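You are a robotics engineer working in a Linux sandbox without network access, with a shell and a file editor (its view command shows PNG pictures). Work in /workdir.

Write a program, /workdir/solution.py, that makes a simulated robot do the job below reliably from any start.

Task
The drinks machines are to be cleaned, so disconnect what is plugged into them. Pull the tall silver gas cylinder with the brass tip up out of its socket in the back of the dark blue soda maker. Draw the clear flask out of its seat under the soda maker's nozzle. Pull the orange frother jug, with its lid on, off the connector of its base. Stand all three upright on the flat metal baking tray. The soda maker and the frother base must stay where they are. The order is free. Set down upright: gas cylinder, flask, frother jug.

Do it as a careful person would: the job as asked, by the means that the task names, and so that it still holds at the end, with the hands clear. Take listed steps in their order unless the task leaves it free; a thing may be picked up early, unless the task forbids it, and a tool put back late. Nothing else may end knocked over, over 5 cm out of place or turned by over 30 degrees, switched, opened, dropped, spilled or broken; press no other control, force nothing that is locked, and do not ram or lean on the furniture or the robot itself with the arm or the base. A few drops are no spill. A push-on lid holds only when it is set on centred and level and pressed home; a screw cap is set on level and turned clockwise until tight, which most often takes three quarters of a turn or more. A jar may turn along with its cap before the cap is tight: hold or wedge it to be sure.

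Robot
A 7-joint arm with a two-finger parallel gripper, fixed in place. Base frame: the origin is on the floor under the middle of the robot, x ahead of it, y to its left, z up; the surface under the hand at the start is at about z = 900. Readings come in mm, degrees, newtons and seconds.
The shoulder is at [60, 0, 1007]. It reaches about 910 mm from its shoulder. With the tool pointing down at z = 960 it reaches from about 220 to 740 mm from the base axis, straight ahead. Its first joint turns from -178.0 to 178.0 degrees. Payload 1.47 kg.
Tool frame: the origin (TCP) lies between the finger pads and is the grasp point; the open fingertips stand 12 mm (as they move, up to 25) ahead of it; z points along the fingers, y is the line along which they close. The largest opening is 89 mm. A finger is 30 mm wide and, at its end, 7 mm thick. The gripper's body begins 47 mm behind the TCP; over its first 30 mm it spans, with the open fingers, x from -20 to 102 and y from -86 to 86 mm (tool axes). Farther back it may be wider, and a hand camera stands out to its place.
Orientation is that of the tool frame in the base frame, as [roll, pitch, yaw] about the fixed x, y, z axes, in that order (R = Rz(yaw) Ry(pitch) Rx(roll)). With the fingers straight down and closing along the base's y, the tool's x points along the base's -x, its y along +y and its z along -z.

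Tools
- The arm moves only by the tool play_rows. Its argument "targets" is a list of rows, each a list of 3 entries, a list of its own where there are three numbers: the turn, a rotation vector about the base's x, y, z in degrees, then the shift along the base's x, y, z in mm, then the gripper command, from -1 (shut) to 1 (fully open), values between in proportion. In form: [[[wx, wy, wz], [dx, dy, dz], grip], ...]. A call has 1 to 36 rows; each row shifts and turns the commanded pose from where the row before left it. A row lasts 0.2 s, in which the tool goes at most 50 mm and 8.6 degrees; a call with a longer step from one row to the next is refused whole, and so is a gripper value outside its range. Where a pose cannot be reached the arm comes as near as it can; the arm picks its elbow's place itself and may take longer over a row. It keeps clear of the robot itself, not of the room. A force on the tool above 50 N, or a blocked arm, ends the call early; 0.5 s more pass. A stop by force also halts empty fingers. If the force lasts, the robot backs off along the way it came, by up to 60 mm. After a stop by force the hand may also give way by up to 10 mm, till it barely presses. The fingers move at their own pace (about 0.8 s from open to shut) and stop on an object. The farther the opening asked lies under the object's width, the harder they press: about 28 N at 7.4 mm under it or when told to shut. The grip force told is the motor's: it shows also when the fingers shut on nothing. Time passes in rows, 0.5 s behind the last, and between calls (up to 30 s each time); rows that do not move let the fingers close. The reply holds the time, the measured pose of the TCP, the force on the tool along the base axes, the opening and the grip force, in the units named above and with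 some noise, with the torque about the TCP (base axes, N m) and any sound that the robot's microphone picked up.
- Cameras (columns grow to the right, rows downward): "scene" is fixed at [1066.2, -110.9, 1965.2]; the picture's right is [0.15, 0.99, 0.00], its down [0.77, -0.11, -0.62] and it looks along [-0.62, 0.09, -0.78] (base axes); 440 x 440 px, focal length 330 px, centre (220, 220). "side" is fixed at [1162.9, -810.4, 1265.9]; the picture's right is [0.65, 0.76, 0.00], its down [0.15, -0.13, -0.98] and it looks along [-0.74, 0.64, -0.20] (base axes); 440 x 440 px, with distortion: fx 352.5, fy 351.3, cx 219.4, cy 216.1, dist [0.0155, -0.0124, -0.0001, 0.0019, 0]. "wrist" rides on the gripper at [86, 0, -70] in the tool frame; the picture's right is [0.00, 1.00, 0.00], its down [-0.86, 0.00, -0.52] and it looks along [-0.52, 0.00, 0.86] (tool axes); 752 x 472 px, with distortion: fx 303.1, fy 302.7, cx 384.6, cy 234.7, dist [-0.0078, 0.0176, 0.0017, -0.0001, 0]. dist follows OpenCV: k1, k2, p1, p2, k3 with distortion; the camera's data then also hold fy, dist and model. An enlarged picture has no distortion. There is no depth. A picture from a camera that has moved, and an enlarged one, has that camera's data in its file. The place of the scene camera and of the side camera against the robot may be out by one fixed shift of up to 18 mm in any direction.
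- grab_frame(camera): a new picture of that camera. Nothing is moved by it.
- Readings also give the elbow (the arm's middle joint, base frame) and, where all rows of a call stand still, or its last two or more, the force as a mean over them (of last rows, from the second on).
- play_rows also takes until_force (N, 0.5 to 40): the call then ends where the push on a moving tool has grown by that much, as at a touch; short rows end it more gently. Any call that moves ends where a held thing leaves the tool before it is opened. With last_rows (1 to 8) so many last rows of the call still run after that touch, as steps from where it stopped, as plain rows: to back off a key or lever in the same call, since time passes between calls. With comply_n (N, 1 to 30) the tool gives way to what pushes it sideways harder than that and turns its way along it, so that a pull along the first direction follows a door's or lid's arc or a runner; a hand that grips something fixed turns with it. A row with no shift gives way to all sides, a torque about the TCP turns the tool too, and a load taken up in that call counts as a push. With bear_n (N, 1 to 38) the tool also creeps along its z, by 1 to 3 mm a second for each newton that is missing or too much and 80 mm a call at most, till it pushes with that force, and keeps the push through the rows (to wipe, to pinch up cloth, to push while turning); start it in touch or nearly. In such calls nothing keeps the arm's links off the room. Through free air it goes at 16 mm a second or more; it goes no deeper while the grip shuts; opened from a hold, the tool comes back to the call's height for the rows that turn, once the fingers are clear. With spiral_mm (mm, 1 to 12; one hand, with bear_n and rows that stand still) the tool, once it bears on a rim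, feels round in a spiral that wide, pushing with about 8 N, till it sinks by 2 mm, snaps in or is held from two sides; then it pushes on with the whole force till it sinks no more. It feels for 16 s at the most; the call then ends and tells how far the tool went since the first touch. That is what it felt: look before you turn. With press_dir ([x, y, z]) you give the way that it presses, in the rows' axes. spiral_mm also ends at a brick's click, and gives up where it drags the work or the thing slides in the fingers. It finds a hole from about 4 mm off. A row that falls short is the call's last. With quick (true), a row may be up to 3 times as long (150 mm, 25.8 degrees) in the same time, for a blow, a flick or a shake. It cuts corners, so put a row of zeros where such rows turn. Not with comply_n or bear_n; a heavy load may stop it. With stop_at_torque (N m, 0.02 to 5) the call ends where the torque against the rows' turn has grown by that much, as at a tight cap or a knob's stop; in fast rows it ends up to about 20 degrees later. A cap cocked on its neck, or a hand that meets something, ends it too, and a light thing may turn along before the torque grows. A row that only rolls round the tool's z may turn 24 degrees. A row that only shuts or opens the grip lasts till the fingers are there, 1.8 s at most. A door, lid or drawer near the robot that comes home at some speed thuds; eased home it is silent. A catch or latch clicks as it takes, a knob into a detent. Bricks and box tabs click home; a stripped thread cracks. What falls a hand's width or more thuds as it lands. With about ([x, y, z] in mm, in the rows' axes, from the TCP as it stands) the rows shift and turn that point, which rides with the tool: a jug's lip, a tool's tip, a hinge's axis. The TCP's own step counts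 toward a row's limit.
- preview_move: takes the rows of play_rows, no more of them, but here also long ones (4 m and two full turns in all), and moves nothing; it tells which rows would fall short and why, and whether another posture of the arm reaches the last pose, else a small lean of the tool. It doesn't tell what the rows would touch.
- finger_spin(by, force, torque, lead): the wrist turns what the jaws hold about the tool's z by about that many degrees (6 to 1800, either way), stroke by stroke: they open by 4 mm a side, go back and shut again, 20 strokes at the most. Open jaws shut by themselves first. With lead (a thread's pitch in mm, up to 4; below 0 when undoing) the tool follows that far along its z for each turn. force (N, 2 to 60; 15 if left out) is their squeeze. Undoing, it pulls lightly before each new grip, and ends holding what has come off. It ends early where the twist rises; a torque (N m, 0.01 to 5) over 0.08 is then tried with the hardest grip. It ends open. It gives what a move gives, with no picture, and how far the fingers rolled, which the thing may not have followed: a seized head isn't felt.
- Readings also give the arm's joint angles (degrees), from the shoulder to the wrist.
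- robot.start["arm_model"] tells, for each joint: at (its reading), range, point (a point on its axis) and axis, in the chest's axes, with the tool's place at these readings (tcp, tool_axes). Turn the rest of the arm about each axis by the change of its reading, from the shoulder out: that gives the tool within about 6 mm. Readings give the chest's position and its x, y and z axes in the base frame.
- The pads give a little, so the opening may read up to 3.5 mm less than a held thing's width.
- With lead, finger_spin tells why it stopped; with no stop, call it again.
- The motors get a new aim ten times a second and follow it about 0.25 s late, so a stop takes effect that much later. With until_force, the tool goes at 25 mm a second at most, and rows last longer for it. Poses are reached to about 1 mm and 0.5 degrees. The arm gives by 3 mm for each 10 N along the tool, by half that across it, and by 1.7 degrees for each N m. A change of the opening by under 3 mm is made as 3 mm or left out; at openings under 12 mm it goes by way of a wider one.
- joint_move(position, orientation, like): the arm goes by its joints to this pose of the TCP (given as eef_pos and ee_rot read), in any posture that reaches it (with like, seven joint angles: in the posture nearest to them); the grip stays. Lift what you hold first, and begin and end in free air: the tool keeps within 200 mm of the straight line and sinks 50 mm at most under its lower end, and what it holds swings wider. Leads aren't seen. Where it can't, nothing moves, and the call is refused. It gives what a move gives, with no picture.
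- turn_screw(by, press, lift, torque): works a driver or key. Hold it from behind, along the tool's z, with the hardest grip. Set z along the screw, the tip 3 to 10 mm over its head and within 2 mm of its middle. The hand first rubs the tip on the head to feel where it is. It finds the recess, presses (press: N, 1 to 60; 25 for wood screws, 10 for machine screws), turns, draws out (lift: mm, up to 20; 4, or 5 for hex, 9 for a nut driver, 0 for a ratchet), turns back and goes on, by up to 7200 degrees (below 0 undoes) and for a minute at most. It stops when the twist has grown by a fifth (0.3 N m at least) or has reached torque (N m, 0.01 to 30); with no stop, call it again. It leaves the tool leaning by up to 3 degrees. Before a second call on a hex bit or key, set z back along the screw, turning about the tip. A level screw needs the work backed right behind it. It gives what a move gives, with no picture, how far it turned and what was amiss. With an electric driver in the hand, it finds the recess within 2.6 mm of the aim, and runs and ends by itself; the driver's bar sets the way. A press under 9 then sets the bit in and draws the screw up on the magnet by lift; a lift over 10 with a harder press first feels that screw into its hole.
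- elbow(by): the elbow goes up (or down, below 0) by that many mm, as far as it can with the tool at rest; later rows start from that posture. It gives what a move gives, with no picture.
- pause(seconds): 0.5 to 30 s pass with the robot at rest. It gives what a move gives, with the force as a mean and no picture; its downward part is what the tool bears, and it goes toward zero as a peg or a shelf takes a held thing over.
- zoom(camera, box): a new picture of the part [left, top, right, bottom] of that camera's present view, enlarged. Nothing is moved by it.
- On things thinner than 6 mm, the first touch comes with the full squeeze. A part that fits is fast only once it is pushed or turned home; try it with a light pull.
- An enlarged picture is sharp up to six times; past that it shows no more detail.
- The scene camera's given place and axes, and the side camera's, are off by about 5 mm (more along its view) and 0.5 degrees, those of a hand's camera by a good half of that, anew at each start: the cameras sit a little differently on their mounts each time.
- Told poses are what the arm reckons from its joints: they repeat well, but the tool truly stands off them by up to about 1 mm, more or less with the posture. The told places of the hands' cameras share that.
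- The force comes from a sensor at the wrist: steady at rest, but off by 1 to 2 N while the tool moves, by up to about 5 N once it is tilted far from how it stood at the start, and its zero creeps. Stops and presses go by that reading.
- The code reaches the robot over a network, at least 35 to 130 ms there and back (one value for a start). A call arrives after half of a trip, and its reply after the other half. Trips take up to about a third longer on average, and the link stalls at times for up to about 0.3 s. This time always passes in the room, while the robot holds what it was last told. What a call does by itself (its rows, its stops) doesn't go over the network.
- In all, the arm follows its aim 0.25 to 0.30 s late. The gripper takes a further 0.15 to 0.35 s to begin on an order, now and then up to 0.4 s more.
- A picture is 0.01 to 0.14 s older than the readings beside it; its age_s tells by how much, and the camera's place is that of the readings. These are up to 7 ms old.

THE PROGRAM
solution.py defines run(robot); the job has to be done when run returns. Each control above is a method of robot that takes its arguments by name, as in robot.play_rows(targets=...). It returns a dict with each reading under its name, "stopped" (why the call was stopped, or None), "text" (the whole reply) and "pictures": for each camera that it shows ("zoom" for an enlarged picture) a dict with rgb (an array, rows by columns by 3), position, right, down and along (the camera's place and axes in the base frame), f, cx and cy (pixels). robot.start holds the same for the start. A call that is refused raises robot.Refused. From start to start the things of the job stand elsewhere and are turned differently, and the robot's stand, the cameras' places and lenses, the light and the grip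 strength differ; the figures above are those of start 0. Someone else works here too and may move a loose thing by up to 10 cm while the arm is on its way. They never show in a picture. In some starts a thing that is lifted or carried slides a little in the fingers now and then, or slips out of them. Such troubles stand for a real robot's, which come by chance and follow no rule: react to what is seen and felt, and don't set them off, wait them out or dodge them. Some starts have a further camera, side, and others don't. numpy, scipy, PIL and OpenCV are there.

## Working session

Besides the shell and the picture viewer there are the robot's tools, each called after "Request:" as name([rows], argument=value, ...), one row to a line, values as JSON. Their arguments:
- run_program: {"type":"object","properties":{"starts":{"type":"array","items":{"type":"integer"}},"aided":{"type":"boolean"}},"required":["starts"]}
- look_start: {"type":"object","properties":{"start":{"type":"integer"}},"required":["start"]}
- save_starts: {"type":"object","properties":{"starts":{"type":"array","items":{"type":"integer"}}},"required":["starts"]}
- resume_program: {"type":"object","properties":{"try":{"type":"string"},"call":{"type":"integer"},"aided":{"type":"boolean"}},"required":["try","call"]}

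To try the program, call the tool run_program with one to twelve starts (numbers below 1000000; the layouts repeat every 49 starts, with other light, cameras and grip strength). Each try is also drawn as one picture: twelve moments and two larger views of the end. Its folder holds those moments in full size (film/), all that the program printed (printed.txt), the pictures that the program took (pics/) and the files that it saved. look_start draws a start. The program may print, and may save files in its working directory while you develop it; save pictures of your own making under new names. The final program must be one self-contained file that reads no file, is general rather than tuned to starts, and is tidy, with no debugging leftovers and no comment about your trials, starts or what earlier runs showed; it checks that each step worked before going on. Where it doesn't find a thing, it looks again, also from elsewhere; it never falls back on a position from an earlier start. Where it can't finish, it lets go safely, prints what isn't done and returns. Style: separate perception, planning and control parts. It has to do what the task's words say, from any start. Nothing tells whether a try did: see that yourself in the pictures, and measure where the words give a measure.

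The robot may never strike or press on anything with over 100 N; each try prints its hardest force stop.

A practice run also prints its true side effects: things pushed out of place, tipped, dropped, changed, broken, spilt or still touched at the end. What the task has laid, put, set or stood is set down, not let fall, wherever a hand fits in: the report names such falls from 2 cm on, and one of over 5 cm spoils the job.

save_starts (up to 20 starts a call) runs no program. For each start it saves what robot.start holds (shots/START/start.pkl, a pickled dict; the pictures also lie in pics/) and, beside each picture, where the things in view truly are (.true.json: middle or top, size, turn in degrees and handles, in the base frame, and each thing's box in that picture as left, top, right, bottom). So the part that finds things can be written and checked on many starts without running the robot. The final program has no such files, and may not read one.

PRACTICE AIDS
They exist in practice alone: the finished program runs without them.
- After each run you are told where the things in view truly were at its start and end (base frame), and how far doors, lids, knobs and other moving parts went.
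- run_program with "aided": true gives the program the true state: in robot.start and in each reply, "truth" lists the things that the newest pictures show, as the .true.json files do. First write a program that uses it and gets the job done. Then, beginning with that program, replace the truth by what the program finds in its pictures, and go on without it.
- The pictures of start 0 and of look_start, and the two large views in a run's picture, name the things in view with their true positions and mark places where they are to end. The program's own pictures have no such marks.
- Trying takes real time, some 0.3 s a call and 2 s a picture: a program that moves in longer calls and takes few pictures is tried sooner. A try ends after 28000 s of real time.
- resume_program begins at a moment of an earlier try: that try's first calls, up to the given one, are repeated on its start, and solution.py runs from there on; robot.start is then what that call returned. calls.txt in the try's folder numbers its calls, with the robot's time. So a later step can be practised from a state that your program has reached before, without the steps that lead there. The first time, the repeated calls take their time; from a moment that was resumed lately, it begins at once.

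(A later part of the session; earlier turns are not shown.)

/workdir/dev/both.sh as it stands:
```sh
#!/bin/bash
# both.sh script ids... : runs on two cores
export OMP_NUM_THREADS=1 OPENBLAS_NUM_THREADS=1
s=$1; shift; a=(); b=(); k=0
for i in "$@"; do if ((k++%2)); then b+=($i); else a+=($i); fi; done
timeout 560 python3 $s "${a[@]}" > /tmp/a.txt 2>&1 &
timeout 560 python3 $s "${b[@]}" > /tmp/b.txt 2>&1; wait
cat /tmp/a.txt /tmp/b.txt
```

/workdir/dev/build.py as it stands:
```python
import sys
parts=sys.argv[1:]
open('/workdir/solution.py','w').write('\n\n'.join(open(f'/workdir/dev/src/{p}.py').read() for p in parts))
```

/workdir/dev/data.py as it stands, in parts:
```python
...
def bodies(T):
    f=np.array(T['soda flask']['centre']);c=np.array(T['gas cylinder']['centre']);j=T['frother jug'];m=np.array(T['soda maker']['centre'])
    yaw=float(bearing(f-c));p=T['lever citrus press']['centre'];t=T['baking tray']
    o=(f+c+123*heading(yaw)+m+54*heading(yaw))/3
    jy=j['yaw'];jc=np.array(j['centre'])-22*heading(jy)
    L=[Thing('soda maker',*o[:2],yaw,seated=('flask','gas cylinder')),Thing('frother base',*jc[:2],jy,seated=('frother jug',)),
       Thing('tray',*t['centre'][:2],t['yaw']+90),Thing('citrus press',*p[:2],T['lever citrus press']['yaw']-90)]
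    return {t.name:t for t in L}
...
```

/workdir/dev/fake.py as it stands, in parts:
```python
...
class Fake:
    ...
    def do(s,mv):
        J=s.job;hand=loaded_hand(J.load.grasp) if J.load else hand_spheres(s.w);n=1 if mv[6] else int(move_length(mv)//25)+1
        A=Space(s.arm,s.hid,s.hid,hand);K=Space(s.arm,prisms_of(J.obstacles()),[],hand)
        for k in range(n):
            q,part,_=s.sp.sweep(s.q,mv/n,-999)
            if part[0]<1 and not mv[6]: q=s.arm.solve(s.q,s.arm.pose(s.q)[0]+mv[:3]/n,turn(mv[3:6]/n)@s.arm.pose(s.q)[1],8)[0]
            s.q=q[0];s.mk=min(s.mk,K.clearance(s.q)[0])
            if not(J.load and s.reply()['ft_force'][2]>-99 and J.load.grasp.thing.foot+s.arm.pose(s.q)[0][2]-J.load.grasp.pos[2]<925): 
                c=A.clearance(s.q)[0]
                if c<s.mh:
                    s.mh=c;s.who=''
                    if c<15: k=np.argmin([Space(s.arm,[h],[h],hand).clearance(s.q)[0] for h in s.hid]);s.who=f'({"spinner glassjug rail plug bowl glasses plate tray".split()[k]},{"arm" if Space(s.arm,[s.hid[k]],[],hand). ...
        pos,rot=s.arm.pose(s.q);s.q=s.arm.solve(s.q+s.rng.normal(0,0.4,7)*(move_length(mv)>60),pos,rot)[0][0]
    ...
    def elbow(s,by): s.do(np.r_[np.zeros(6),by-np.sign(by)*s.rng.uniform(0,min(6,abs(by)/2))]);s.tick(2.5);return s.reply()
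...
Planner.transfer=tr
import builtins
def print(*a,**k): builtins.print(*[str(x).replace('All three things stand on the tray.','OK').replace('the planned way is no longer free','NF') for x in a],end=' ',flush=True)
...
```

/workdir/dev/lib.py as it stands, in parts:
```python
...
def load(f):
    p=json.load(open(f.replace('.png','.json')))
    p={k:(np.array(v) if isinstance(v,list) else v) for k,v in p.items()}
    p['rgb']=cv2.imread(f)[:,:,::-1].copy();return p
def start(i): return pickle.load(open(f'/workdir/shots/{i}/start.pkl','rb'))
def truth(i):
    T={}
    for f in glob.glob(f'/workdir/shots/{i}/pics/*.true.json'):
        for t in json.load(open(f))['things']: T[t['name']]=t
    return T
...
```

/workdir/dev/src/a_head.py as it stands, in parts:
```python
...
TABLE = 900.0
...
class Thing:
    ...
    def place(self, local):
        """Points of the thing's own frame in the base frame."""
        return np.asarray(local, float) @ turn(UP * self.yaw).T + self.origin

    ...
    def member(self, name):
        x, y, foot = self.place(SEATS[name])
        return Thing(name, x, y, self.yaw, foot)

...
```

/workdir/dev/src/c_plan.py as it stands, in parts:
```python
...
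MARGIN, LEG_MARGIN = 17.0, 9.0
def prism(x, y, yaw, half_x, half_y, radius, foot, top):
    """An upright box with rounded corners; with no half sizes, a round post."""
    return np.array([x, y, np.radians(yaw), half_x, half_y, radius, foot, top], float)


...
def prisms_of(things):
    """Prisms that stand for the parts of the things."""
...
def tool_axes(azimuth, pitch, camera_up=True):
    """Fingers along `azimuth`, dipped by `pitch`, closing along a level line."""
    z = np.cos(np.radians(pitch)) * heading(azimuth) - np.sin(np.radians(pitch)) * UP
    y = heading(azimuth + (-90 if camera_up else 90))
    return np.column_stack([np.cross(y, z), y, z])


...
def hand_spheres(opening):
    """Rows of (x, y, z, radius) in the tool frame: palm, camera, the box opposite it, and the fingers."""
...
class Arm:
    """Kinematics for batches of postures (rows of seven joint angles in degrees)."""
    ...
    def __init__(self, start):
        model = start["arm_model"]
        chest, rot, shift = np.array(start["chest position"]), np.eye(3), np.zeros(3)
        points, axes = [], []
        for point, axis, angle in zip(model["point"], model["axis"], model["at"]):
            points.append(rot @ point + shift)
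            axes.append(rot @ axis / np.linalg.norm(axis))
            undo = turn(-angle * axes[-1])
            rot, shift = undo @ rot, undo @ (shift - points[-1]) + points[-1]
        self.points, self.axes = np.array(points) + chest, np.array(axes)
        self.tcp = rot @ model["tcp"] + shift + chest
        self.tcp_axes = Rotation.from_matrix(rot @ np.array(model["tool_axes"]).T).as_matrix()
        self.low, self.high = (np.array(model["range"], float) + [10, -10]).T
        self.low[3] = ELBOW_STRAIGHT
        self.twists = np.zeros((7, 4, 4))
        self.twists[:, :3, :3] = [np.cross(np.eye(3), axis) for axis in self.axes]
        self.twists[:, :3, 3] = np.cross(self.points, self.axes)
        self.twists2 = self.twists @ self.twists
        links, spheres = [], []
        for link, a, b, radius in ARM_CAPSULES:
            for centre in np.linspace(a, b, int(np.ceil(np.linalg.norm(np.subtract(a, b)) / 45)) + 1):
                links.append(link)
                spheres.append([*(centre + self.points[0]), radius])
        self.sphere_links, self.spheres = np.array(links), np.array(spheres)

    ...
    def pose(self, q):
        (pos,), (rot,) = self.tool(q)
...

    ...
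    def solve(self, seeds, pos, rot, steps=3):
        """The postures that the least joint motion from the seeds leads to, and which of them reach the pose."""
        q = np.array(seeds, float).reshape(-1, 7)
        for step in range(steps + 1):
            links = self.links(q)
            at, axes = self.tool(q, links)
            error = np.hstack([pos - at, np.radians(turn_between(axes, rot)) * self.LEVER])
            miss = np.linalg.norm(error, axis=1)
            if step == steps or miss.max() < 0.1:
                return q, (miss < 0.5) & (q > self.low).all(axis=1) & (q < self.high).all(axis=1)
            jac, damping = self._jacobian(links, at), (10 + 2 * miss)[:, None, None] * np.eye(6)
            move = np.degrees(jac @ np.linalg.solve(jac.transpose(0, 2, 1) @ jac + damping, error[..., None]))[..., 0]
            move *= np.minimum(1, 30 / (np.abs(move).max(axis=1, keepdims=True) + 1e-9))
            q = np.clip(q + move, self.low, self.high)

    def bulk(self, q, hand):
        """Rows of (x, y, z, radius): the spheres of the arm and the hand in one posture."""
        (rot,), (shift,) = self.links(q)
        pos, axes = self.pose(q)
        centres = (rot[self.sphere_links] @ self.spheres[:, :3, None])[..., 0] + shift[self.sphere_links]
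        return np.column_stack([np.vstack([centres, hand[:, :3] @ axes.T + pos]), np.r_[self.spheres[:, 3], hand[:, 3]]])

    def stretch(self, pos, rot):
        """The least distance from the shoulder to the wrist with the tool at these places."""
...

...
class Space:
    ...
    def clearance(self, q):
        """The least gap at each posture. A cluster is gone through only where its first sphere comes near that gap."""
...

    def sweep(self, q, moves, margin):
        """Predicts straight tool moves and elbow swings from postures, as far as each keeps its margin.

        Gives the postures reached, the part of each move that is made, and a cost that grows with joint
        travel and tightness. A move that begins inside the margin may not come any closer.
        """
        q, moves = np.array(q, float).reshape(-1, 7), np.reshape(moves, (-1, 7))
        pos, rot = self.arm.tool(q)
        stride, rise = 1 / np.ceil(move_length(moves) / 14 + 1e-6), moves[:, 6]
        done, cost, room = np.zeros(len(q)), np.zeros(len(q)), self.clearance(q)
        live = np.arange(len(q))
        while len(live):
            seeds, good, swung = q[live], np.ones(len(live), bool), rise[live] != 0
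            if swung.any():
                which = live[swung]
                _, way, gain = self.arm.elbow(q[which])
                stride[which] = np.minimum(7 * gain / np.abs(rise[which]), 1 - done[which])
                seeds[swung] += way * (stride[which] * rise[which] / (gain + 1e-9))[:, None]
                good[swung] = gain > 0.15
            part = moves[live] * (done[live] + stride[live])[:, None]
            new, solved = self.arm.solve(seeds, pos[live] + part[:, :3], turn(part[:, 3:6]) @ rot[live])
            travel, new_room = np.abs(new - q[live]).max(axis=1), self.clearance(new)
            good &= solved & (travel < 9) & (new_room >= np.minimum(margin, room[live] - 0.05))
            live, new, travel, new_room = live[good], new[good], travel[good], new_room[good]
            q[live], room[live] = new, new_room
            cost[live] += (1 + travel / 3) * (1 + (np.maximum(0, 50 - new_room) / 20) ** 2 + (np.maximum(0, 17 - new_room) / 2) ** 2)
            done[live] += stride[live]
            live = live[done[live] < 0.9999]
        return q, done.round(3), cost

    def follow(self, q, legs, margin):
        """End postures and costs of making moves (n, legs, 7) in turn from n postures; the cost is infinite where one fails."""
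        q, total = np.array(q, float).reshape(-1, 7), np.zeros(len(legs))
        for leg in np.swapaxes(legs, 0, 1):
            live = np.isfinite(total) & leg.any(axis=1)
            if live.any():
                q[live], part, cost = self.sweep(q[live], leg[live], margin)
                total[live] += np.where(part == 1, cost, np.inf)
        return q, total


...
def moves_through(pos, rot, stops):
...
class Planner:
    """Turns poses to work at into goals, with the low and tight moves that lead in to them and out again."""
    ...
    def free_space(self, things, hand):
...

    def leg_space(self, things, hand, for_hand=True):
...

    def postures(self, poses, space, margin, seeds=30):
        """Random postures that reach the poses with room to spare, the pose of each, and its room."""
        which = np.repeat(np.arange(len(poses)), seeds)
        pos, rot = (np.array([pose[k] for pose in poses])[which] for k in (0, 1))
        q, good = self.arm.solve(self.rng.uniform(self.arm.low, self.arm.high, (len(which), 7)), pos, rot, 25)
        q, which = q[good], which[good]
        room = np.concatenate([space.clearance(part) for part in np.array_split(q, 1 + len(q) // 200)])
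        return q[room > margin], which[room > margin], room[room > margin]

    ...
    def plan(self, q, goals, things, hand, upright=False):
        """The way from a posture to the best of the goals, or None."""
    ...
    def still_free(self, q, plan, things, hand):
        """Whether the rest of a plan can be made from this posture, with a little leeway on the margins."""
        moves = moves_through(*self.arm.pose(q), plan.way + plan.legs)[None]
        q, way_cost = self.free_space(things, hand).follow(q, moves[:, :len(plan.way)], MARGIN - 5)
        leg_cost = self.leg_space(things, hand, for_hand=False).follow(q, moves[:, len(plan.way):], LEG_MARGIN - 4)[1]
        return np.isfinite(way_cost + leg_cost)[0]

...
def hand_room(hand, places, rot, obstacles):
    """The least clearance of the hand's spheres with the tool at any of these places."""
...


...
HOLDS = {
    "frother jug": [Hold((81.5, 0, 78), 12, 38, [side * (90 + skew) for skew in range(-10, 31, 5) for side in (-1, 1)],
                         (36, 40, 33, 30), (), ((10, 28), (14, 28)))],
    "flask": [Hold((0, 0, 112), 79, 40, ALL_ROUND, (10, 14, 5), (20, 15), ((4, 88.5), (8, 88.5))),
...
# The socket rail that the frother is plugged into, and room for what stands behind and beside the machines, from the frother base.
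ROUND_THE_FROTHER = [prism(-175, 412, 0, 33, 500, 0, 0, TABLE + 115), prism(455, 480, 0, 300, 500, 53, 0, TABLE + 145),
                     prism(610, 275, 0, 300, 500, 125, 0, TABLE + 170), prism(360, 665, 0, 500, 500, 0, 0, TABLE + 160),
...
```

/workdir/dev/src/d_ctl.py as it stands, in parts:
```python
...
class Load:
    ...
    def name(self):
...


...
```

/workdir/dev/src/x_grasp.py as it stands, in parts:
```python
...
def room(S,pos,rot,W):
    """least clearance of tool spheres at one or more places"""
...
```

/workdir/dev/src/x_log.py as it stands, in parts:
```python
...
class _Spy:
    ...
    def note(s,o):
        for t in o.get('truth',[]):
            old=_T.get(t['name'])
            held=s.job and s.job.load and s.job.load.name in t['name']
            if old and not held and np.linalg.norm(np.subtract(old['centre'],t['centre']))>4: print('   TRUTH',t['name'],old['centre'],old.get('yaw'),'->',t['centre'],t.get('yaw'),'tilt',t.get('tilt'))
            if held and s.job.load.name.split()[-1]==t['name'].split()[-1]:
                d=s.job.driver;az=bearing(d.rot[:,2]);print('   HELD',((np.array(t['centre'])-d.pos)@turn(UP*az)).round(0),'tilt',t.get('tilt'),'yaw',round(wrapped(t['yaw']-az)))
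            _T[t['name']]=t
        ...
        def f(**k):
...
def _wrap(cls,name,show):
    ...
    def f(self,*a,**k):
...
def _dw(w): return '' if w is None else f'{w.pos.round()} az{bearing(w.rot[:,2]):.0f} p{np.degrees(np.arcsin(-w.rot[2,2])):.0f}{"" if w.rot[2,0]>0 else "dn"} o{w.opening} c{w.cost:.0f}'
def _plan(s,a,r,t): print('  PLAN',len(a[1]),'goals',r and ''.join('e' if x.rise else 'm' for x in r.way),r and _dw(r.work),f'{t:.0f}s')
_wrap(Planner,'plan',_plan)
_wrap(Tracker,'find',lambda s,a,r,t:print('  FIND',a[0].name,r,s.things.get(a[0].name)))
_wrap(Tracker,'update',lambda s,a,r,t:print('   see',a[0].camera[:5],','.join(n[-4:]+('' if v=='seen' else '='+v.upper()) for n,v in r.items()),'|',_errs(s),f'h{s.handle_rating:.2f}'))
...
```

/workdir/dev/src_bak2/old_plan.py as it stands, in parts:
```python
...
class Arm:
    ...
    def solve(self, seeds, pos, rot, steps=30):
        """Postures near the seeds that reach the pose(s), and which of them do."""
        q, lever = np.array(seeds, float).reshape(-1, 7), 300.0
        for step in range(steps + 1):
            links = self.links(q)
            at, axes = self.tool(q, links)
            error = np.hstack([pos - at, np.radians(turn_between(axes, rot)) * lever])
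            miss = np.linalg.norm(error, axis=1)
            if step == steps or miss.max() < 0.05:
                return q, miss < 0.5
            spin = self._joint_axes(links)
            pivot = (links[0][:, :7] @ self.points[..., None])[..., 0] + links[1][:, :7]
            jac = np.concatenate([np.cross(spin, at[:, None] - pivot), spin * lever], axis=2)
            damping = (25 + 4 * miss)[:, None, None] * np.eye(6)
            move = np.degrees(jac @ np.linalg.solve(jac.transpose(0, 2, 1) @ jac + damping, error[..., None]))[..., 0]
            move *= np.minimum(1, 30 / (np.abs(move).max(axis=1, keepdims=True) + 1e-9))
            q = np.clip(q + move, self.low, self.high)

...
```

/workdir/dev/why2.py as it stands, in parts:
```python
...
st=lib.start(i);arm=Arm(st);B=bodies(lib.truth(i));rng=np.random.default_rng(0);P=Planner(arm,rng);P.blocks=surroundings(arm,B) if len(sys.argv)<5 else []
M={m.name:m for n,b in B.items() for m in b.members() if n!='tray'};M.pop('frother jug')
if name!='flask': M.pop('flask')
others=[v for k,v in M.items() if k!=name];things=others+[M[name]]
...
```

```bash
cd /workdir; python3 - <<'E'
p='dev/fake.py';s=open(p).read()
s=s.replace("import builtins","""_sf=Planner.still_free
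def sf(s,q,plan,things,hand):
    r=_sf(s,q,plan,things,hand)
    if not r:
        mv=moves_through(*s.arm.pose(q),plan.way+plan.legs);F=s.free_space(things,hand);L=s.leg_space(things,hand,False)
        for k,m in enumerate(mv):
            if not m.any(): continue
            sp,mg=(F,MARGIN-5) if k<len(plan.way) else (L,LEG_MARGIN-4);q0=q;q,part,_=sp.sweep(q,m,mg)
            if part[0]<1: print(f'\\n   NF move {k}/{len(plan.way)} {m.round().astype(int).tolist()} part {part[0]} room {sp.clearance(q0)[0]:.1f}->{sp.clearance(q)[0]:.1f} free-part {sp.sweep(q0,m,-99)[1][0]} q{q[0].round().astype(int).tolist()} gain {s.arm.elbow(q)[2][0]:.2f}\\n');break
    return r
Planner.still_free=sf
import builtins""",1)
open(p,'w').write(s)
E
dev/both.sh dev/fake.py 2 6 0 11 13 7 | grep "NF move"
```

```text
   NF move 0/4 [55, -349, 299, 33, -78, -47, 0] part 0.618 room 34.9->14.8 free-part 1.0 q[-2, -19, 60, 100, -58, 93, 14] gain 0.58
   NF move 0/3 [-84, 142, -69, 7, -19, -13, 0] part 0.846 room 32.8->72.3 free-part 0.846 q[-33, -8, 76, 79, -73, 124, 51] gain 0.23
   NF move 0/5 [0, 0, 0, 0, 0, 0, 9] part 0.988 room 23.8->31.1 free-part 0.988 q[8, -20, 17, 96, -69, 79, 26] gain 0.12
   NF move 0/2 [-145, -37, -24, 27, -22, -4, 0] part 0.091 room 14.5->12.9 free-part 1.0 q[12, -40, 22, 120, -59, 66, 40] gain 0.58
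   NF move 5/3 [0, 0, -55, 0, 0, 0, 0] part 0.75 room 51.3->34.3 free-part 0.75 q[71, -105, -66, 98, -92, 63, -12] gain 2.08
   NF move 3/1 [0, 0, -55, 0, 0, 0, 0] part 0.75 room 47.1->27.8 free-part 0.75 q[72, -105, -67, 101, -104, 61, 3] gain 2.23
   NF move 6/3 [-31, 8, 0, 0, 0, 0, 0] part 0.333 room 45.6->44.1 free-part 0.333 q[66, -106, -56, 135, 52, -48, -140] gain 2.09
   NF move 0/6 [0, 0, 0, 0, 0, 0, -40] part 0.0 room 36.8->36.8 free-part 0.0 q[-55, -19, 20, 105, -23, 102, 165] gain 0.14
   NF move 5/3 [0, 0, -55, 0, 0, 0, 0] part 0.75 room 35.4->34.9 free-part 0.75 q[48, -105, -73, 124, -98, 56, 5] gain 2.83
   NF move 0/3 [269, 51, -122, 0, 44, -26, 0] part 0.955 room 51.4->68.1 free-part 0.955 q[87, -1, -71, 83, 47, 60, 24] gain 0.00
   NF move 9/4 [-165, -61, 155, 0, 0, -9, 0] part 0.941 room 53.4->46.1 free-part 0.941 q[68, -93, 9, 141, 164, -61, 21] gain 0.33
```

```bash
cd /workdir; python3 - <<'E'
p='dev/src/c_plan.py';s=open(p).read()
s=s.replace('''        self.low, self.high = (np.array(model["range"], float) + [10, -10]).T
''','''        self.low, self.high = (np.array(model["range"], float) + [10, -10]).T
''')
s=s.replace('''                return q, (miss < 0.5) & (q > self.low).all(axis=1) & (q < self.high).all(axis=1)
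''','''                return q, miss < 0.5
''').replace('''    def bulk(self''','''    def play(self, q):
        """How far the postures are from the nearest limit kept to, in degrees."""
        return np.minimum(q - self.low, self.high - q).min(axis=1)

    def bulk(self''')
s=s.replace('''        q, which = q[good], which[good]
''','''        good &= self.arm.play(q) > 0
        q, which = q[good], which[good]
''')
s=s.replace('''    def sweep(self, q, moves, margin):''','''    def sweep(self, q, moves, margin, leeway=0.0):''').replace('''        travel and tightness. A move that begins inside the margin may not come any closer.
''','''        travel and tightness. A move that begins inside the margin may not come any closer. `leeway`, in mm
        and degrees, eases the margin and the joints' limits.
''').replace("good[swung] = gain > 0.15","good[swung] = gain > 0.2 / (1 + leeway / 3)").replace('''            travel, new_room = np.abs(new - q[live]).max(axis=1), self.clearance(new)
            good &= solved & (travel < 9) & (new_room >= np.minimum(margin, room[live] - 0.05))
            live, new, travel, new_room = live[good], new[good], travel[good], new_room[good]
            q[live], room[live] = new, new_room
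            cost[live] += (1 + travel / 3) * (1 + (np.maximum(0, 50 - new_room) / 20) ** 2 + (np.maximum(0, 17 - new_room) / 2) ** 2)
''','''            travel, new_room, play = np.abs(new - q[live]).max(axis=1), self.clearance(new), self.arm.play(new)
            good &= solved & (travel < 9 + leeway) & (new_room >= np.minimum(margin - leeway, room[live] - 0.05))
            good &= play >= np.minimum(-leeway, self.arm.play(q[live]))
            tight = np.maximum(0, [(50 - new_room) / 20, (17 - new_room) / 2, (8 - play) / 4, travel / 2 - 2.5])
            live = live[good]
            q[live], room[live] = new[good], new_room[good]
            cost[live] += ((1 + travel / 3) * (1 + (tight ** 2).sum(axis=0)))[good]
''').replace("def follow(self, q, legs, margin):","def follow(self, q, legs, margin, leeway=0.0):").replace("self.sweep(q[live], leg[live], margin)","self.sweep(q[live], leg[live], margin, leeway)")
s=s.replace("MARGIN - 5)\n        leg_cost","MARGIN, 5)\n        leg_cost").replace("LEG_MARGIN - 4)[1]","LEG_MARGIN, 4)[1]")
open(p,'w').write(s)
p='dev/fake.py';s=open(p).read()
s=s.replace("(F,MARGIN-5) if k<len(plan.way) else (L,LEG_MARGIN-4);q0=q;q,part,_=sp.sweep(q,m,mg)","(F,MARGIN) if k<len(plan.way) else (L,LEG_MARGIN);q0=q;q,part,_=sp.sweep(q,m,mg,4.5)").replace("s.sp.sweep(s.q,mv/n,-999)","s.sp.sweep(s.q,mv/n,-999,10)")
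open(p,'w').write(s)
p='dev/src/x_log.py';s=open(p).read()
s=s.replace('''        for t in o.get('truth',[]):
''','''        names=Counter(t['name'] for t in o.get('truth',[]))
        for t in o.get('truth',[]):
            if any(k in t['name'] for k in ('lettuce','juice glass','orange','lid')): continue
''').replace("if held and s.job.load.name.split()[-1]==t['name'].split()[-1]:","if held and s.job.load.name.split()[-1]==t['name'].split()[-1] and 'pictures' in o and 'wrist' in o['pictures']:")
s=s.replace("_wrap(Planner,'plan',_plan)","_wrap(Planner,'plan',_plan)\n_wrap(Planner,'transfer',lambda s,a,r,t:print('  CHOSEN',r and (_dw(r[0].work),round(r[0].cost),_dw(r[1].work),round(r[1].cost)),f'{t:.0f}s'))")
open(p,'w').write(s)
E
sed -n '/def bulk/,/def stretch/p' dev/src/c_plan.py | head -5; dev/both.sh dev/fake.py 2 6 0 11 13 7 12 14 15 16 | grep -v '^$'
```

```text
    def bulk(self, q, hand):
        """Rows of (x, y, z, radius): the spheres of the arm and the hand in one posture."""
        (rot,), (shift,) = self.links(q)
        pos, axes = self.pose(q)
        centres = (rot[self.sphere_links] @ self.spheres[:, :3, None])[..., 0] + shift[self.sphere_links]
 2 <421+386> |  jug w12 rel-100 p40 49s 1885mm h20 k30 [21+0] <634+359> 
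   NF move 3/5 [200, 440, -253, -32, -76, 46, 0] part 0.462 room 67.0->28.7 free-part 0.462 q[-16, 12, 82, 73, -128, 168, 34] gain 0.19
 Setback: NF. <519+366> | lask w79 rel-115 p15dn 49s 1850mm h20 k20 [32+1] <393+205> | nder w60 rel25 p15 42s 810mm h36 k37 [24+0] OK 
 0 <347+289> |  jug w12 rel-95 p33 44s 1821mm h9(rail,hand,[536, 533, 1018]) k15 [21+0] <472+484> | lask w79 rel115 p20dn 48s 1799mm h26 k26 [29+1] <478+390> | nder w60 rel25 p15 44s 1307mm h20 k20 [18+0] OK 
13 <395+452> |  jug w12 rel-95 p36 46s 1763mm h15 k23 [32+1] <538+275> 
   NF move 2/1 [16, 22, 0, 0, 0, 3, 0] part 0.0 room 6.2->6.2 free-part 1.0 q[89, -47, -65, 135, 71, 22, -119] gain 1.84
 Setback: NF. <929+317> | lask w79 rel125 p20dn 47s 1499mm h4(spinner,hand,[565, 264, 1033]) k16 [30+0] <417+623> | nder w60 rel-25 p22 70s 2864mm h15 k15 [33+1] OK 
12 Setback: no way found to bring the frother jug to the tray. Setback: no way found to bring the frother jug to the tray. <416+295> | lask w79 rel165 p10 46s 1892mm h28 k28 [22+0] <591+408> | nder w60 rel-35 p-0dn 54s 1994mm h27 k20 [34+1] Setback: no way found to bring the frother jug to the tray. Setback: no way found to bring the frother jug to the tray. Setback: no way found to bring the frother jug to the tray. Setback: no way found to bring the frother jug to the tray. Not done: frother jug not stood on the tray. 
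15 <502+323> |  jug w12 rel-95 p33 51s 1992mm h9(rail,hand,[436, 634, 1018]) k13 [36+0] <538+364> | lask w79 rel-125 p10 44s 1421mm h23 k23 [28+0] <477+248> | nder w60 rel-45 p15 45s 893mm h30 k16 [20+0] OK 
 6 <370+312> |  jug w12 rel-95 p36 45s 1870mm h15 k43 [35+1] <456+489> 
   NF move 1/8 [0, 0, 0, 0, 0, 0, 24] part 0.947 room 35.9->35.9 free-part 0.947 q[-76, 37, 165, 129, -90, 72, 90] gain 0.34
 | lask w79 rel175 p10 50s 1935mm h34 k34 [36+8] <681+366> | nder w60 rel-55 p-0dn 50s 1737mm h36 k25 [31+1] OK 
11 <399+307> |  jug w12 rel-95 p36 44s 1853mm h15 k15 [24+1] <592+515> 
   NF move 1/3 [150, -62, 8, 31, 10, -38, 0] part 0.933 room 27.2->14.5 free-part 1.0 q[107, -13, -83, 82, -12, 66, 80] gain 0.44
 Setback: NF. <506+564> | lask w79 rel120 p15dn 50s 1921mm h19 k17 [25+1] <700+310> | nder w60 rel5 p22 46s 1061mm h23 k23 [28+0] OK 
 7 <705+308> |  jug w12 rel-95 p33 45s 1713mm h8(rail,hand,[448, 582, 1009]) k15 [32+1] <755+359> 
   NF move 5/3 [0, 0, -55, 0, 0, 0, 0] part 0.75 room 37.2->37.3 free-part 0.75 q[55, -63, -95, 106, -165, -29, -87] gain 0.75
 Setback: NF. | lask w79 rel150 p15dn 45s 1087mm h23 k23 [28+3] <492+469> | nder w60 rel35 p22 61s 1820mm h17 k23 [26+1] OK 
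14 <396+319> |  jug w12 rel-95 p33 43s 1787mm h9(rail,hand,[486, 584, 1018]) k16 [35+0] <398+392> | lask w79 rel-120 p10 44s 1415mm h25 k29 [26+0] <266+354> | nder w60 rel-25 p22 45s 820mm h25 k25 [17+0] OK 
16 <503+408> |  jug w12 rel-95 p33 42s 1786mm h9(rail,hand,[486, 583, 1018]) k10 [28+0] <467+351> | lask w79 rel-115 p10 49s 1525mm h22 k22 [19+0] <426+250> | nder w60 rel-45 p15 49s 1060mm h32 k17 [40+0] OK 
```

```bash
cd /workdir; export OMP_NUM_THREADS=1 OPENBLAS_NUM_THREADS=1; sed -i "s/;M.pop('frother jug')$/\nif name!='frother jug': M.pop('frother jug')/; s/^if name!='flask': M.pop('flask')/if name=='gas cylinder': M.pop('flask')/" dev/why2.py; for a in "12 frother_jug 0" "12 frother_jug 0 x" "24 frother_jug 0" "10 frother_jug 0"; do set -- $a; echo "== $a"; python3 dev/why2.py $1 "${2/_/ }" $3 $4; done
```

```text
== 12 frother_jug 0
== 12 frother_jug 0 x
3 3
rel-95 p30 o28 c150 st644 n3 room47 clr4.0 lift0 out0 back3 in2  inf
rel-90 p30 o28 c160 st626 n6 room47 clr4.0 lift6 out5 back6 in3 [[-0.0, 0.0, 0.0, 0.0], [-53.0, -10.0, 112.0, 0.0]] 25.0
rel-95 p30 o28 c168 st643 n8 room47 clr4.0 lift5 out5 back8 in6 [[-0.0, 0.0, 0.0, 0.0], [-19.0, -44.0, 85.0, -4.0]] 19.0
== 24 frother_jug 0
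== 10 frother_jug 0no works
no works
no works
```

```bash
cd /workdir; export OMP_NUM_THREADS=1 OPENBLAS_NUM_THREADS=1; cat > /tmp/j.py <<'E'
exec(open('/workdir/dev/data.py').read())
st=lib.start(12);arm=Arm(st);B=bodies(lib.truth(12));f=B['frother base'];j=f.member('frother jug')
rail=[prism(f.x-175,f.y+412,0,30,500,0,0,TABLE+113)];own=prisms_of([j])
for z in (78,81):
  for ahead in (10,14):
    for op in (28,24):
      print('z',z,'ahead',ahead,'op',op)
      for p in (30,32,34,36,38):
        o=f' p{p}'
        for az in (-85,-87.5,-90,-92.5,-95):
            rot=tool_axes(j.yaw+az,p);pos=j.place((81.5,0,z))-ahead*rot[:,2];h=hand_spheres(op);P=[pos-b*rot[:,2] for b in (0,10,20,35)]
            o+=f' | {az} s{arm.stretch(pos,rot):.0f} o{hand_room(h,P,rot,own):.1f} r{hand_room(h,P,rot,rail):.1f}'
        print(o)
E
python3 /tmp/j.py; grep -E "PLAN|HELD" runs/017_start0/printed.txt | grep PLAN | head -8
```

```text
z 78 ahead 10 op 28
 p30 | -85 s612 o-7.2 r2.2 | -87.5 s620 o-3.9 r2.1 | -90 s628 o-0.7 r2.2 | -92.5 s636 o2.6 r2.1 | -95 s644 o4.4 r2.2
 p32 | -85 s616 o-8.2 r6.6 | -87.5 s623 o-4.9 r6.6 | -90 s631 o-1.7 r6.7 | -92.5 s638 o1.6 r6.6 | -95 s647 o4.0 r6.6
 p34 | -85 s619 o-9.2 r10.9 | -87.5 s626 o-5.9 r10.9 | -90 s634 o-2.7 r11.0 | -92.5 s641 o0.5 r10.9 | -95 s649 o3.5 r10.9
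 p36 | -85 s623 o-10.3 r15.3 | -87.5 s630 o-7.0 r15.2 | -90 s637 o-3.8 r15.3 | -92.5 s644 o-0.6 r15.2 | -95 s652 o2.6 r15.3
 p38 | -85 s626 o-11.4 r19.6 | -87.5 s633 o-8.1 r19.6 | -90 s640 o-4.9 r19.7 | -92.5 s648 o-1.7 r19.6 | -95 s655 o1.4 r19.6
z 78 ahead 10 op 24
 p30 | -85 s612 o-7.2 r2.2 | -87.5 s620 o-3.9 r2.1 | -90 s628 o-0.7 r2.2 | -92.5 s636 o2.5 r2.1 | -95 s644 o4.3 r2.2
 p32 | -85 s616 o-8.1 r6.6 | -87.5 s623 o-4.9 r6.6 | -90 s631 o-1.7 r6.7 | -92.5 s638 o1.5 r6.6 | -95 s647 o4.0 r6.6
 p34 | -85 s619 o-9.1 r10.9 | -87.5 s626 o-5.9 r10.9 | -90 s634 o-2.7 r11.0 | -92.5 s641 o0.5 r10.9 | -95 s649 o3.3 r10.9
 p36 | -85 s623 o-10.1 r15.3 | -87.5 s630 o-6.9 r15.2 | -90 s637 o-3.7 r15.3 | -92.5 s644 o-0.6 r15.2 | -95 s652 o2.6 r15.3
 p38 | -85 s626 o-11.2 r19.6 | -87.5 s633 o-8.0 r19.6 | -90 s640 o-4.8 r19.7 | -92.5 s648 o-1.7 r19.6 | -95 s655 o1.4 r19.6
z 78 ahead 14 op 28
 p30 | -85 s611 o-4.1 r2.0 | -87.5 s619 o-0.8 r1.9 | -90 s626 o2.5 r2.0 | -92.5 s635 o3.9 r1.9 | -95 s643 o4.4 r2.0
 p32 | -85 s614 o-5.2 r6.5 | -87.5 s622 o-1.8 r6.4 | -90 s629 o1.4 r6.5 | -92.5 s638 o3.2 r6.4 | -95 s646 o3.8 r6.5
 p34 | -85 s618 o-6.3 r11.0 | -87.5 s625 o-3.0 r10.9 | -90 s633 o0.3 r11.0 | -92.5 s641 o2.6 r10.9 | -95 s649 o3.2 r11.0
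 p36 | -85 s621 o-7.4 r15.5 | -87.5 s629 o-4.1 r15.4 | -90 s636 o-0.9 r15.5 | -92.5 s644 o2.0 r15.4 | -95 s652 o2.5 r15.5
 p38 | -85 s625 o-8.6 r19.5 | -87.5 s632 o-5.3 r19.5 | -90 s639 o-2.1 r19.6 | -92.5 s647 o1.1 r19.5 | -95 s655 o2.0 r19.5
z 78 ahead 14 op 24
 p30 | -85 s611 o-4.1 r2.0 | -87.5 s619 o-0.8 r1.9 | -90 s626 o2.5 r2.0 | -92.5 s635 o3.8 r1.9 | -95 s643 o4.3 r2.0
 p32 | -85 s614 o-5.1 r6.5 | -87.5 s622 o-1.8 r6.4 | -90 s629 o1.4 r6.5 | -92.5 s638 o3.2 r6.4 | -95 s646 o3.7 r6.5
 p34 | -85 s618 o-6.2 r11.0 | -87.5 s625 o-2.9 r10.9 | -90 s633 o0.3 r11.0 | -92.5 s641 o2.6 r10.9 | -95 s649 o3.0 r11.0
 p36 | -85 s621 o-7.3 r15.5 | -87.5 s629 o-4.0 r15.4 | -90 s636 o-0.8 r15.5 | -92.5 s644 o2.0 r15.4 | -95 s652 o2.4 r15.5
 p38 | -85 s625 o-8.4 r19.5 | -87.5 s632 o-5.2 r19.5 | -90 s639 o-2.0 r19.6 | -92.5 s647 o1.2 r19.5 | -95 s655 o1.9 r19.5
z 81 ahead 10 op 28
 p30 | -85 s613 o-7.2 r4.8 | -87.5 s620 o-3.9 r4.8 | -90 s628 o-0.7 r4.9 | -92.5 s636 o1.3 r4.8 | -95 s644 o1.6 r4.8
 p32 | -85 s616 o-8.2 r9.0 | -87.5 s623 o-4.9 r9.0 | -90 s631 o-1.7 r9.1 | -92.5 s639 o0.9 r9.0 | -95 s647 o1.2 r9.0
 p34 | -85 s620 o-9.2 r13.4 | -87.5 s627 o-5.9 r13.4 | -90 s634 o-2.7 r13.5 | -92.5 s642 o0.5 r13.4 | -95 s650 o0.8 r13.4
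 p36 | -85 s623 o-10.3 r17.7 | -87.5 s630 o-7.0 r17.7 | -90 s637 o-3.8 r17.8 | -92.5 s645 o-0.6 r17.7 | -95 s653 o0.4 r17.7
 p38 | -85 s627 o-11.4 r22.0 | -87.5 s634 o-8.1 r22.0 | -90 s641 o-4.9 r22.1 | -92.5 s648 o-1.7 r22.0 | -95 s656 o0.1 r22.0
z 81 ahead 10 op 24
 p30 | -85 s613 o-7.2 r4.8 | -87.5 s620 o-3.9 r4.8 | -90 s628 o-0.7 r4.9 | -92.5 s636 o1.3 r4.8 | -95 s644 o1.6 r4.8
 p32 | -85 s616 o-8.1 r9.0 | -87.5 s623 o-4.9 r9.0 | -90 s631 o-1.7 r9.1 | -92.5 s639 o0.9 r9.0 | -95 s647 o1.2 r9.0
 p34 | -85 s620 o-9.1 r13.4 | -87.5 s627 o-5.9 r13.4 | -90 s634 o-2.7 r13.5 | -92.5 s642 o0.5 r13.4 | -95 s650 o0.8 r13.4
 p36 | -85 s623 o-10.1 r17.7 | -87.5 s630 o-6.9 r17.7 | -90 s637 o-3.7 r17.8 | -92.5 s645 o-0.6 r17.7 | -95 s653 o0.4 r17.7
 p38 | -85 s627 o-11.2 r22.0 | -87.5 s634 o-8.0 r22.0 | -90 s641 o-4.8 r22.1 | -92.5 s648 o-1.7 r22.0 | -95 s656 o0.1 r22.0
z 81 ahead 14 op 28
 p30 | -85 s611 o-4.1 r4.5 | -87.5 s619 o-0.8 r4.5 | -90 s627 o1.0 r4.6 | -92.5 s635 o1.6 r4.5 | -95 s644 o2.3 r4.5
 p32 | -85 s615 o-5.2 r9.0 | -87.5 s622 o-1.8 r9.0 | -90 s630 o0.3 r9.1 | -92.5 s638 o1.0 r9.0 | -95 s646 o1.7 r9.0
 p34 | -85 s618 o-6.3 r13.6 | -87.5 s626 o-3.0 r13.5 | -90 s633 o-0.3 r13.6 | -92.5 s641 o0.3 r13.5 | -95 s649 o1.0 r13.6
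 p36 | -85 s622 o-7.4 r17.7 | -87.5 s629 o-4.1 r17.7 | -90 s637 o-0.9 r17.8 | -92.5 s644 o-0.3 r17.7 | -95 s652 o0.3 r17.7
 p38 | -85 s626 o-8.6 r21.9 | -87.5 s633 o-5.3 r21.9 | -90 s640 o-2.1 r22.0 | -92.5 s648 o-1.0 r21.9 | -95 s655 o-0.3 r21.9
z 81 ahead 14 op 24
 p30 | -85 s611 o-4.1 r4.5 | -87.5 s619 o-0.8 r4.5 | -90 s627 o1.0 r4.6 | -92.5 s635 o1.5 r4.5 | -95 s644 o2.1 r4.5
 p32 | -85 s615 o-5.1 r9.0 | -87.5 s622 o-1.8 r9.0 | -90 s630 o0.3 r9.1 | -92.5 s638 o0.9 r9.0 | -95 s646 o1.5 r9.0
 p34 | -85 s618 o-6.2 r13.6 | -87.5 s626 o-2.9 r13.5 | -90 s633 o-0.3 r13.6 | -92.5 s641 o0.2 r13.5 | -95 s649 o0.8 r13.6
 p36 | -85 s622 o-7.3 r17.7 | -87.5 s629 o-4.0 r17.7 | -90 s637 o-0.9 r17.8 | -92.5 s644 o-0.4 r17.7 | -95 s652 o0.2 r17.7
 p38 | -85 s626 o-8.4 r21.9 | -87.5 s633 o-5.2 r21.9 | -90 s640 o-2.0 r22.0 | -92.5 s648 o-1.0 r21.9 | -95 s655 o-0.5 r21.9
  PLAN 69 goals m  0s
  PLAN 12 goals m  1s
  PLAN 11 goals mm  4s
  PLAN 21 goals m [ 552.  533. 1008.] az-10 p36 o28 c80 0s
  PLAN 49 goals mmm [ 495. -504.  987.] az20 p36 o28 c8 4s
  PLAN 11 goals mmmm [ 519.  289. 1126.] az107 p5 o62 c44 8s
  PLAN 44 goals memem [ 597. -454. 1109.] az-33 p5 o62 c24 7s
  PLAN 43 goals mmmm [ 595. -458. 1109.] az7 p5 o62 c24 6s
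```

```bash
cd /workdir; export OMP_NUM_THREADS=1 OPENBLAS_NUM_THREADS=1; python3 - <<'E'
p='dev/src/c_plan.py';s=open(p).read()
s=s.replace("for skew in range(-10, 31, 5) for side","for skew in np.arange(-5, 31, 2.5) for side").replace("(36, 40, 33, 30), ()","(36, 40, 34, 32), ()").replace("prism(-175, 412, 0, 33, 500, 0, 0, TABLE + 115)","prism(-175, 412, 0, 31, 500, 0, 0, TABLE + 114)")
open(p,'w').write(s)
E
python3 dev/why2.py 12 "frother jug" 0; python3 dev/build.py a_head b_see c_plan d_ctl x_log
```

```text
7 7
rel-95 p32 o28 c157 st647 n3 room37 clr4.0 lift0 out0 back3 in3  inf
rel-92 p36 o28 c166 st644 n5 room47 clr4.0 lift0 out0 back5 in2  inf
rel-92 p32 o28 c170 st638 n8 room41 clr4.0 lift8 out5 back8 in4 [[-0.0, 0.0, 0.0, -0.0], [-77.0, -24.0, 114.0, 0.0]] 27.0
rel-92 p32 o28 c171 st638 n1 room38 clr4.0 lift1 out1 back1 in1 [[-0.0, -0.0, 0.0, 0.0], [-22.0, -33.0, 109.0, 0.0]] 19.0
rel-92 p34 o28 c172 st641 n5 room46 clr4.0 lift5 out5 back5 in4 [[-0.0, -0.0, 0.0, 0.0], [-22.0, -33.0, 109.0, 0.0]] 23.0
rel-90 p32 o28 c176 st629 n5 room41 clr4.0 lift5 out4 back5 in5 [[-0.0, 0.0, 0.0, 0.0], [-7.0, -24.0, 102.0, 4.0]] 19.0
rel-95 p32 o28 c179 st646 n4 room38 clr4.0 lift0 out0 back4 in4  inf
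```

Request:
run_program(starts=[12,8,4], aided=true)

```text
start 12: the program ran to its end; ended at 509 s after 182 calls; force stops 0; side effects: none; picture: runs/018_start12/film.png
truly, at the start (base frame, mm): gas cylinder middle [514.0, 273.0, 1073.0], turned -97.0 degrees; baking tray middle [570.0, -358.0, 909.0], turned -90.0 degrees; soda flask middle [391.0, 287.0, 1028.0], turned -97.0 degrees; frother jug middle [560.0, 572.0, 987.0], turned 90.0 degrees; soda maker middle [445.0, 281.0, 1075.0], turned -97.0 degrees; milk frother base middle [577.0, 550.0, 915.0], turned 90.0 degrees; citrus press ram middle [550.0, -70.0, 1209.0], slid to -0.0 (shut 0.0, open 85.0); lever citrus press middle [535.0, -70.0, 1095.0], turned 90.0 degrees; citrus press lever middle [472.0, -21.0, 1428.0], turned to -0.0 degrees (shut 0.0, open 105.0); soda maker head middle [395.0, 287.0, 1197.0], slid to 0.4 (shut 0.0, open 30.0); gas key middle [391.0, 287.0, 1228.0], slid to -0.0 (shut 0.0, open 3.0); lettuce heart leaf middle [640.0, 135.0, 911.0], turned 90.0 degrees; salad plate middle [670.0, 135.0, 910.0], turned 90.0 degrees; lettuce heart leaf middle [700.0, 135.0, 912.0], turned 90.0 degrees; juice glass middle [730.0, -30.0, 945.0], turned 180.0 degrees
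truly, at the end (base frame, mm): gas cylinder middle [501.0, -228.0, 1056.0], turned 165.0 degrees; baking tray middle [570.0, -358.0, 909.0], turned -90.0 degrees; soda flask middle [600.0, -324.0, 1011.0], turned -132.0 degrees; frother jug middle [569.0, -462.0, 966.0], turned 30.0 degrees; soda maker middle [445.0, 281.0, 1075.0], turned -97.0 degrees; milk frother base middle [577.0, 550.0, 915.0], turned 90.0 degrees; frother lid middle [549.0, -474.0, 1037.0], turned 40.0 degrees; dinner fork middle [510.0, -607.0, 901.0], turned -89.0 degrees; dinner plate middle [550.0, -750.0, 910.0], turned 180.0 degrees; lever citrus press middle [535.0, -70.0, 1095.0], turned 90.0 degrees; citrus press ram middle [550.0, -70.0, 1209.0], slid to -0.0 (shut 0.0, open 85.0)
truly, parts that move: citrus press ram slides from 0 (shut) to 85 (open) mm: -0 at the start, -0 to -0 on the way, -0 at the end; citrus press lever turns from 0 (shut) to 105 (open) degrees: -0 at the start, -0 to -0 on the way, -0 at the end; soda maker head slides from 0 (shut) to 30 (open) mm: 0.4 at the start, 0.2 to 0.4 on the way, 0.2 at the end; gas key slides from 0 (shut) to 3 (open) mm: -0 at the start, -0 to -0 on the way, -0 at the end; mill crank turns from 0 (shut) to 360 (open) degrees: -0 at the start, -0 to -0 on the way, -0 at the end; egg boiler switch turns from -8 (shut) to 8 (open) degrees: -8 at the start, -8 to -8 on the way, -8 at the end; frother key slides from 0 (shut) to 3 (open) mm: -0 at the start, -0 to -0 on the way, -0 at the end; cutlery top drawer slides from 0 (shut) to 414 (open) mm: 0 at the start, 0 to 0 on the way, 0 at the end

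start 8: the program ran to its end; ended at 409 s after 146 calls; force stops 0; side effects: none; picture: runs/018_start8/film.png
truly, at the start (base frame, mm): gas cylinder middle [457.0, 262.0, 1073.0], turned 89.0 degrees; baking tray middle [520.0, -408.0, 909.0], turned -90.0 degrees; soda flask middle [580.0, 259.0, 1028.0], turned 89.0 degrees; frother jug middle [510.0, 522.0, 987.0], turned 90.0 degrees; soda maker middle [526.0, 260.0, 1075.0], turned 89.0 degrees; milk frother base middle [527.0, 500.0, 915.0], turned 90.0 degrees; citrus press lever middle [422.0, -71.0, 1428.0], turned to -0.0 degrees (shut 0.0, open 105.0); citrus press ram middle [500.0, -120.0, 1209.0], slid to -0.0 (shut 0.0, open 85.0); lever citrus press middle [485.0, -120.0, 1095.0], turned 90.0 degrees; gas key middle [580.0, 259.0, 1228.0], slid to -0.0 (shut 0.0, open 3.0); soda maker head middle [577.0, 259.0, 1197.0], slid to 0.4 (shut 0.0, open 30.0)
truly, at the end (base frame, mm): gas cylinder middle [450.0, -279.0, 1056.0], turned 68.0 degrees; baking tray middle [520.0, -407.0, 909.0], turned -90.0 degrees; soda flask middle [554.0, -347.0, 1011.0], turned -32.0 degrees; frother jug middle [476.0, -509.0, 966.0], turned 140.0 degrees; soda maker middle [526.0, 260.0, 1075.0], turned 89.0 degrees; milk frother base middle [527.0, 500.0, 915.0], turned 90.0 degrees; citrus press ram middle [500.0, -120.0, 1209.0], slid to -0.0 (shut 0.0, open 85.0); frother lid middle [493.0, -524.0, 1037.0], turned 139.0 degrees; lever citrus press middle [485.0, -120.0, 1095.0], turned 90.0 degrees; citrus press lever middle [422.0, -71.0, 1428.0], turned to -0.0 degrees (shut 0.0, open 105.0)
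truly, parts that move: citrus press lever turns from 0 (shut) to 105 (open) degrees: -0 at the start, -0 to -0 on the way, -0 at the end; citrus press ram slides from 0 (shut) to 85 (open) mm: -0 at the start, -0 to -0 on the way, -0 at the end; gas key slides from 0 (shut) to 3 (open) mm: -0 at the start, -0 to -0 on the way, -0 at the end; soda maker head slides from 0 (shut) to 30 (open) mm: 0.4 at the start, 0.3 to 0.4 on the way, 0.3 at the end; frother key slides from 0 (shut) to 3 (open) mm: -0 at the start, -0 to -0 on the way, -0 at the end; spinner basket turns from 0 (shut) to 360 (open) degrees: 0 at the start, 0 to 0 on the way, 0 at the end; egg boiler switch turns from -8 (shut) to 8 (open) degrees: -8 at the start, -8 to -8 on the way, -8 at the end; spinner crank turns from 0 (shut) to 360 (open) degrees: 0 at the start, 0 to 0 on the way, 0 at the end

start 4: the program ran to its end; ended at 341 s after 141 calls; force stops 0; side effects: none; picture: runs/018_start4/film.png
truly, at the start (base frame, mm): gas cylinder middle [640.0, 326.0, 1073.0], turned -77.0 degrees; baking tray middle [570.0, -408.0, 909.0], turned -90.0 degrees; soda flask middle [521.0, 298.0, 1028.0], turned -77.0 degrees; frother jug middle [560.0, 522.0, 987.0], turned 90.0 degrees; soda maker middle [573.0, 310.0, 1075.0], turned -77.0 degrees; milk frother base middle [577.0, 500.0, 915.0], turned 90.0 degrees; citrus press lever middle [472.0, -71.0, 1428.0], turned to -0.0 degrees (shut 0.0, open 105.0); citrus press ram middle [550.0, -120.0, 1209.0], slid to -0.0 (shut 0.0, open 85.0); lever citrus press middle [535.0, -120.0, 1095.0], turned 90.0 degrees
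truly, at the end (base frame, mm): gas cylinder middle [500.0, -280.0, 1057.0], turned -137.0 degrees; baking tray middle [569.0, -408.0, 909.0], turned -90.0 degrees; soda flask middle [570.0, -347.0, 1011.0], turned -167.0 degrees; frother jug middle [547.0, -502.0, 966.0], turned 79.0 degrees; soda maker middle [573.0, 310.0, 1075.0], turned -77.0 degrees; milk frother base middle [577.0, 500.0, 915.0], turned 90.0 degrees; frother lid middle [543.0, -524.0, 1037.0], turned 79.0 degrees; dinner fork middle [510.0, -657.0, 901.0], turned -89.0 degrees; lever citrus press middle [535.0, -120.0, 1095.0], turned 90.0 degrees; citrus press ram middle [550.0, -120.0, 1209.0], slid to -0.0 (shut 0.0, open 85.0); dinner plate middle [550.0, -800.0, 910.0], turned 180.0 degrees
truly, parts that move: citrus press lever turns from 0 (shut) to 105 (open) degrees: -0 at the start, -0 to -0 on the way, -0 at the end; citrus press ram slides from 0 (shut) to 85 (open) mm: -0 at the start, -0 to -0 on the way, -0 at the end; soda maker head slides from 0 (shut) to 30 (open) mm: 0.4 at the start, 0.2 to 0.4 on the way, 0.2 at the end; gas key slides from 0 (shut) to 3 (open) mm: -0 at the start, -0 to -0 on the way, -0 at the end; frother key slides from 0 (shut) to 3 (open) mm: -0 at the start, -0 to -0 on the way, -0 at the end; egg boiler switch turns from -8 (shut) to 8 (open) degrees: -8 at the start, -8 to -8 on the way, -8 at the end; spinner basket turns from 0 (shut) to 360 (open) degrees: 0 at the start, 0 to 0 on the way, 0 at the end; spinner crank turns from 0 (shut) to 360 (open) degrees: 0 at the start, 0 to 0 on the way, 0 at the end
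```

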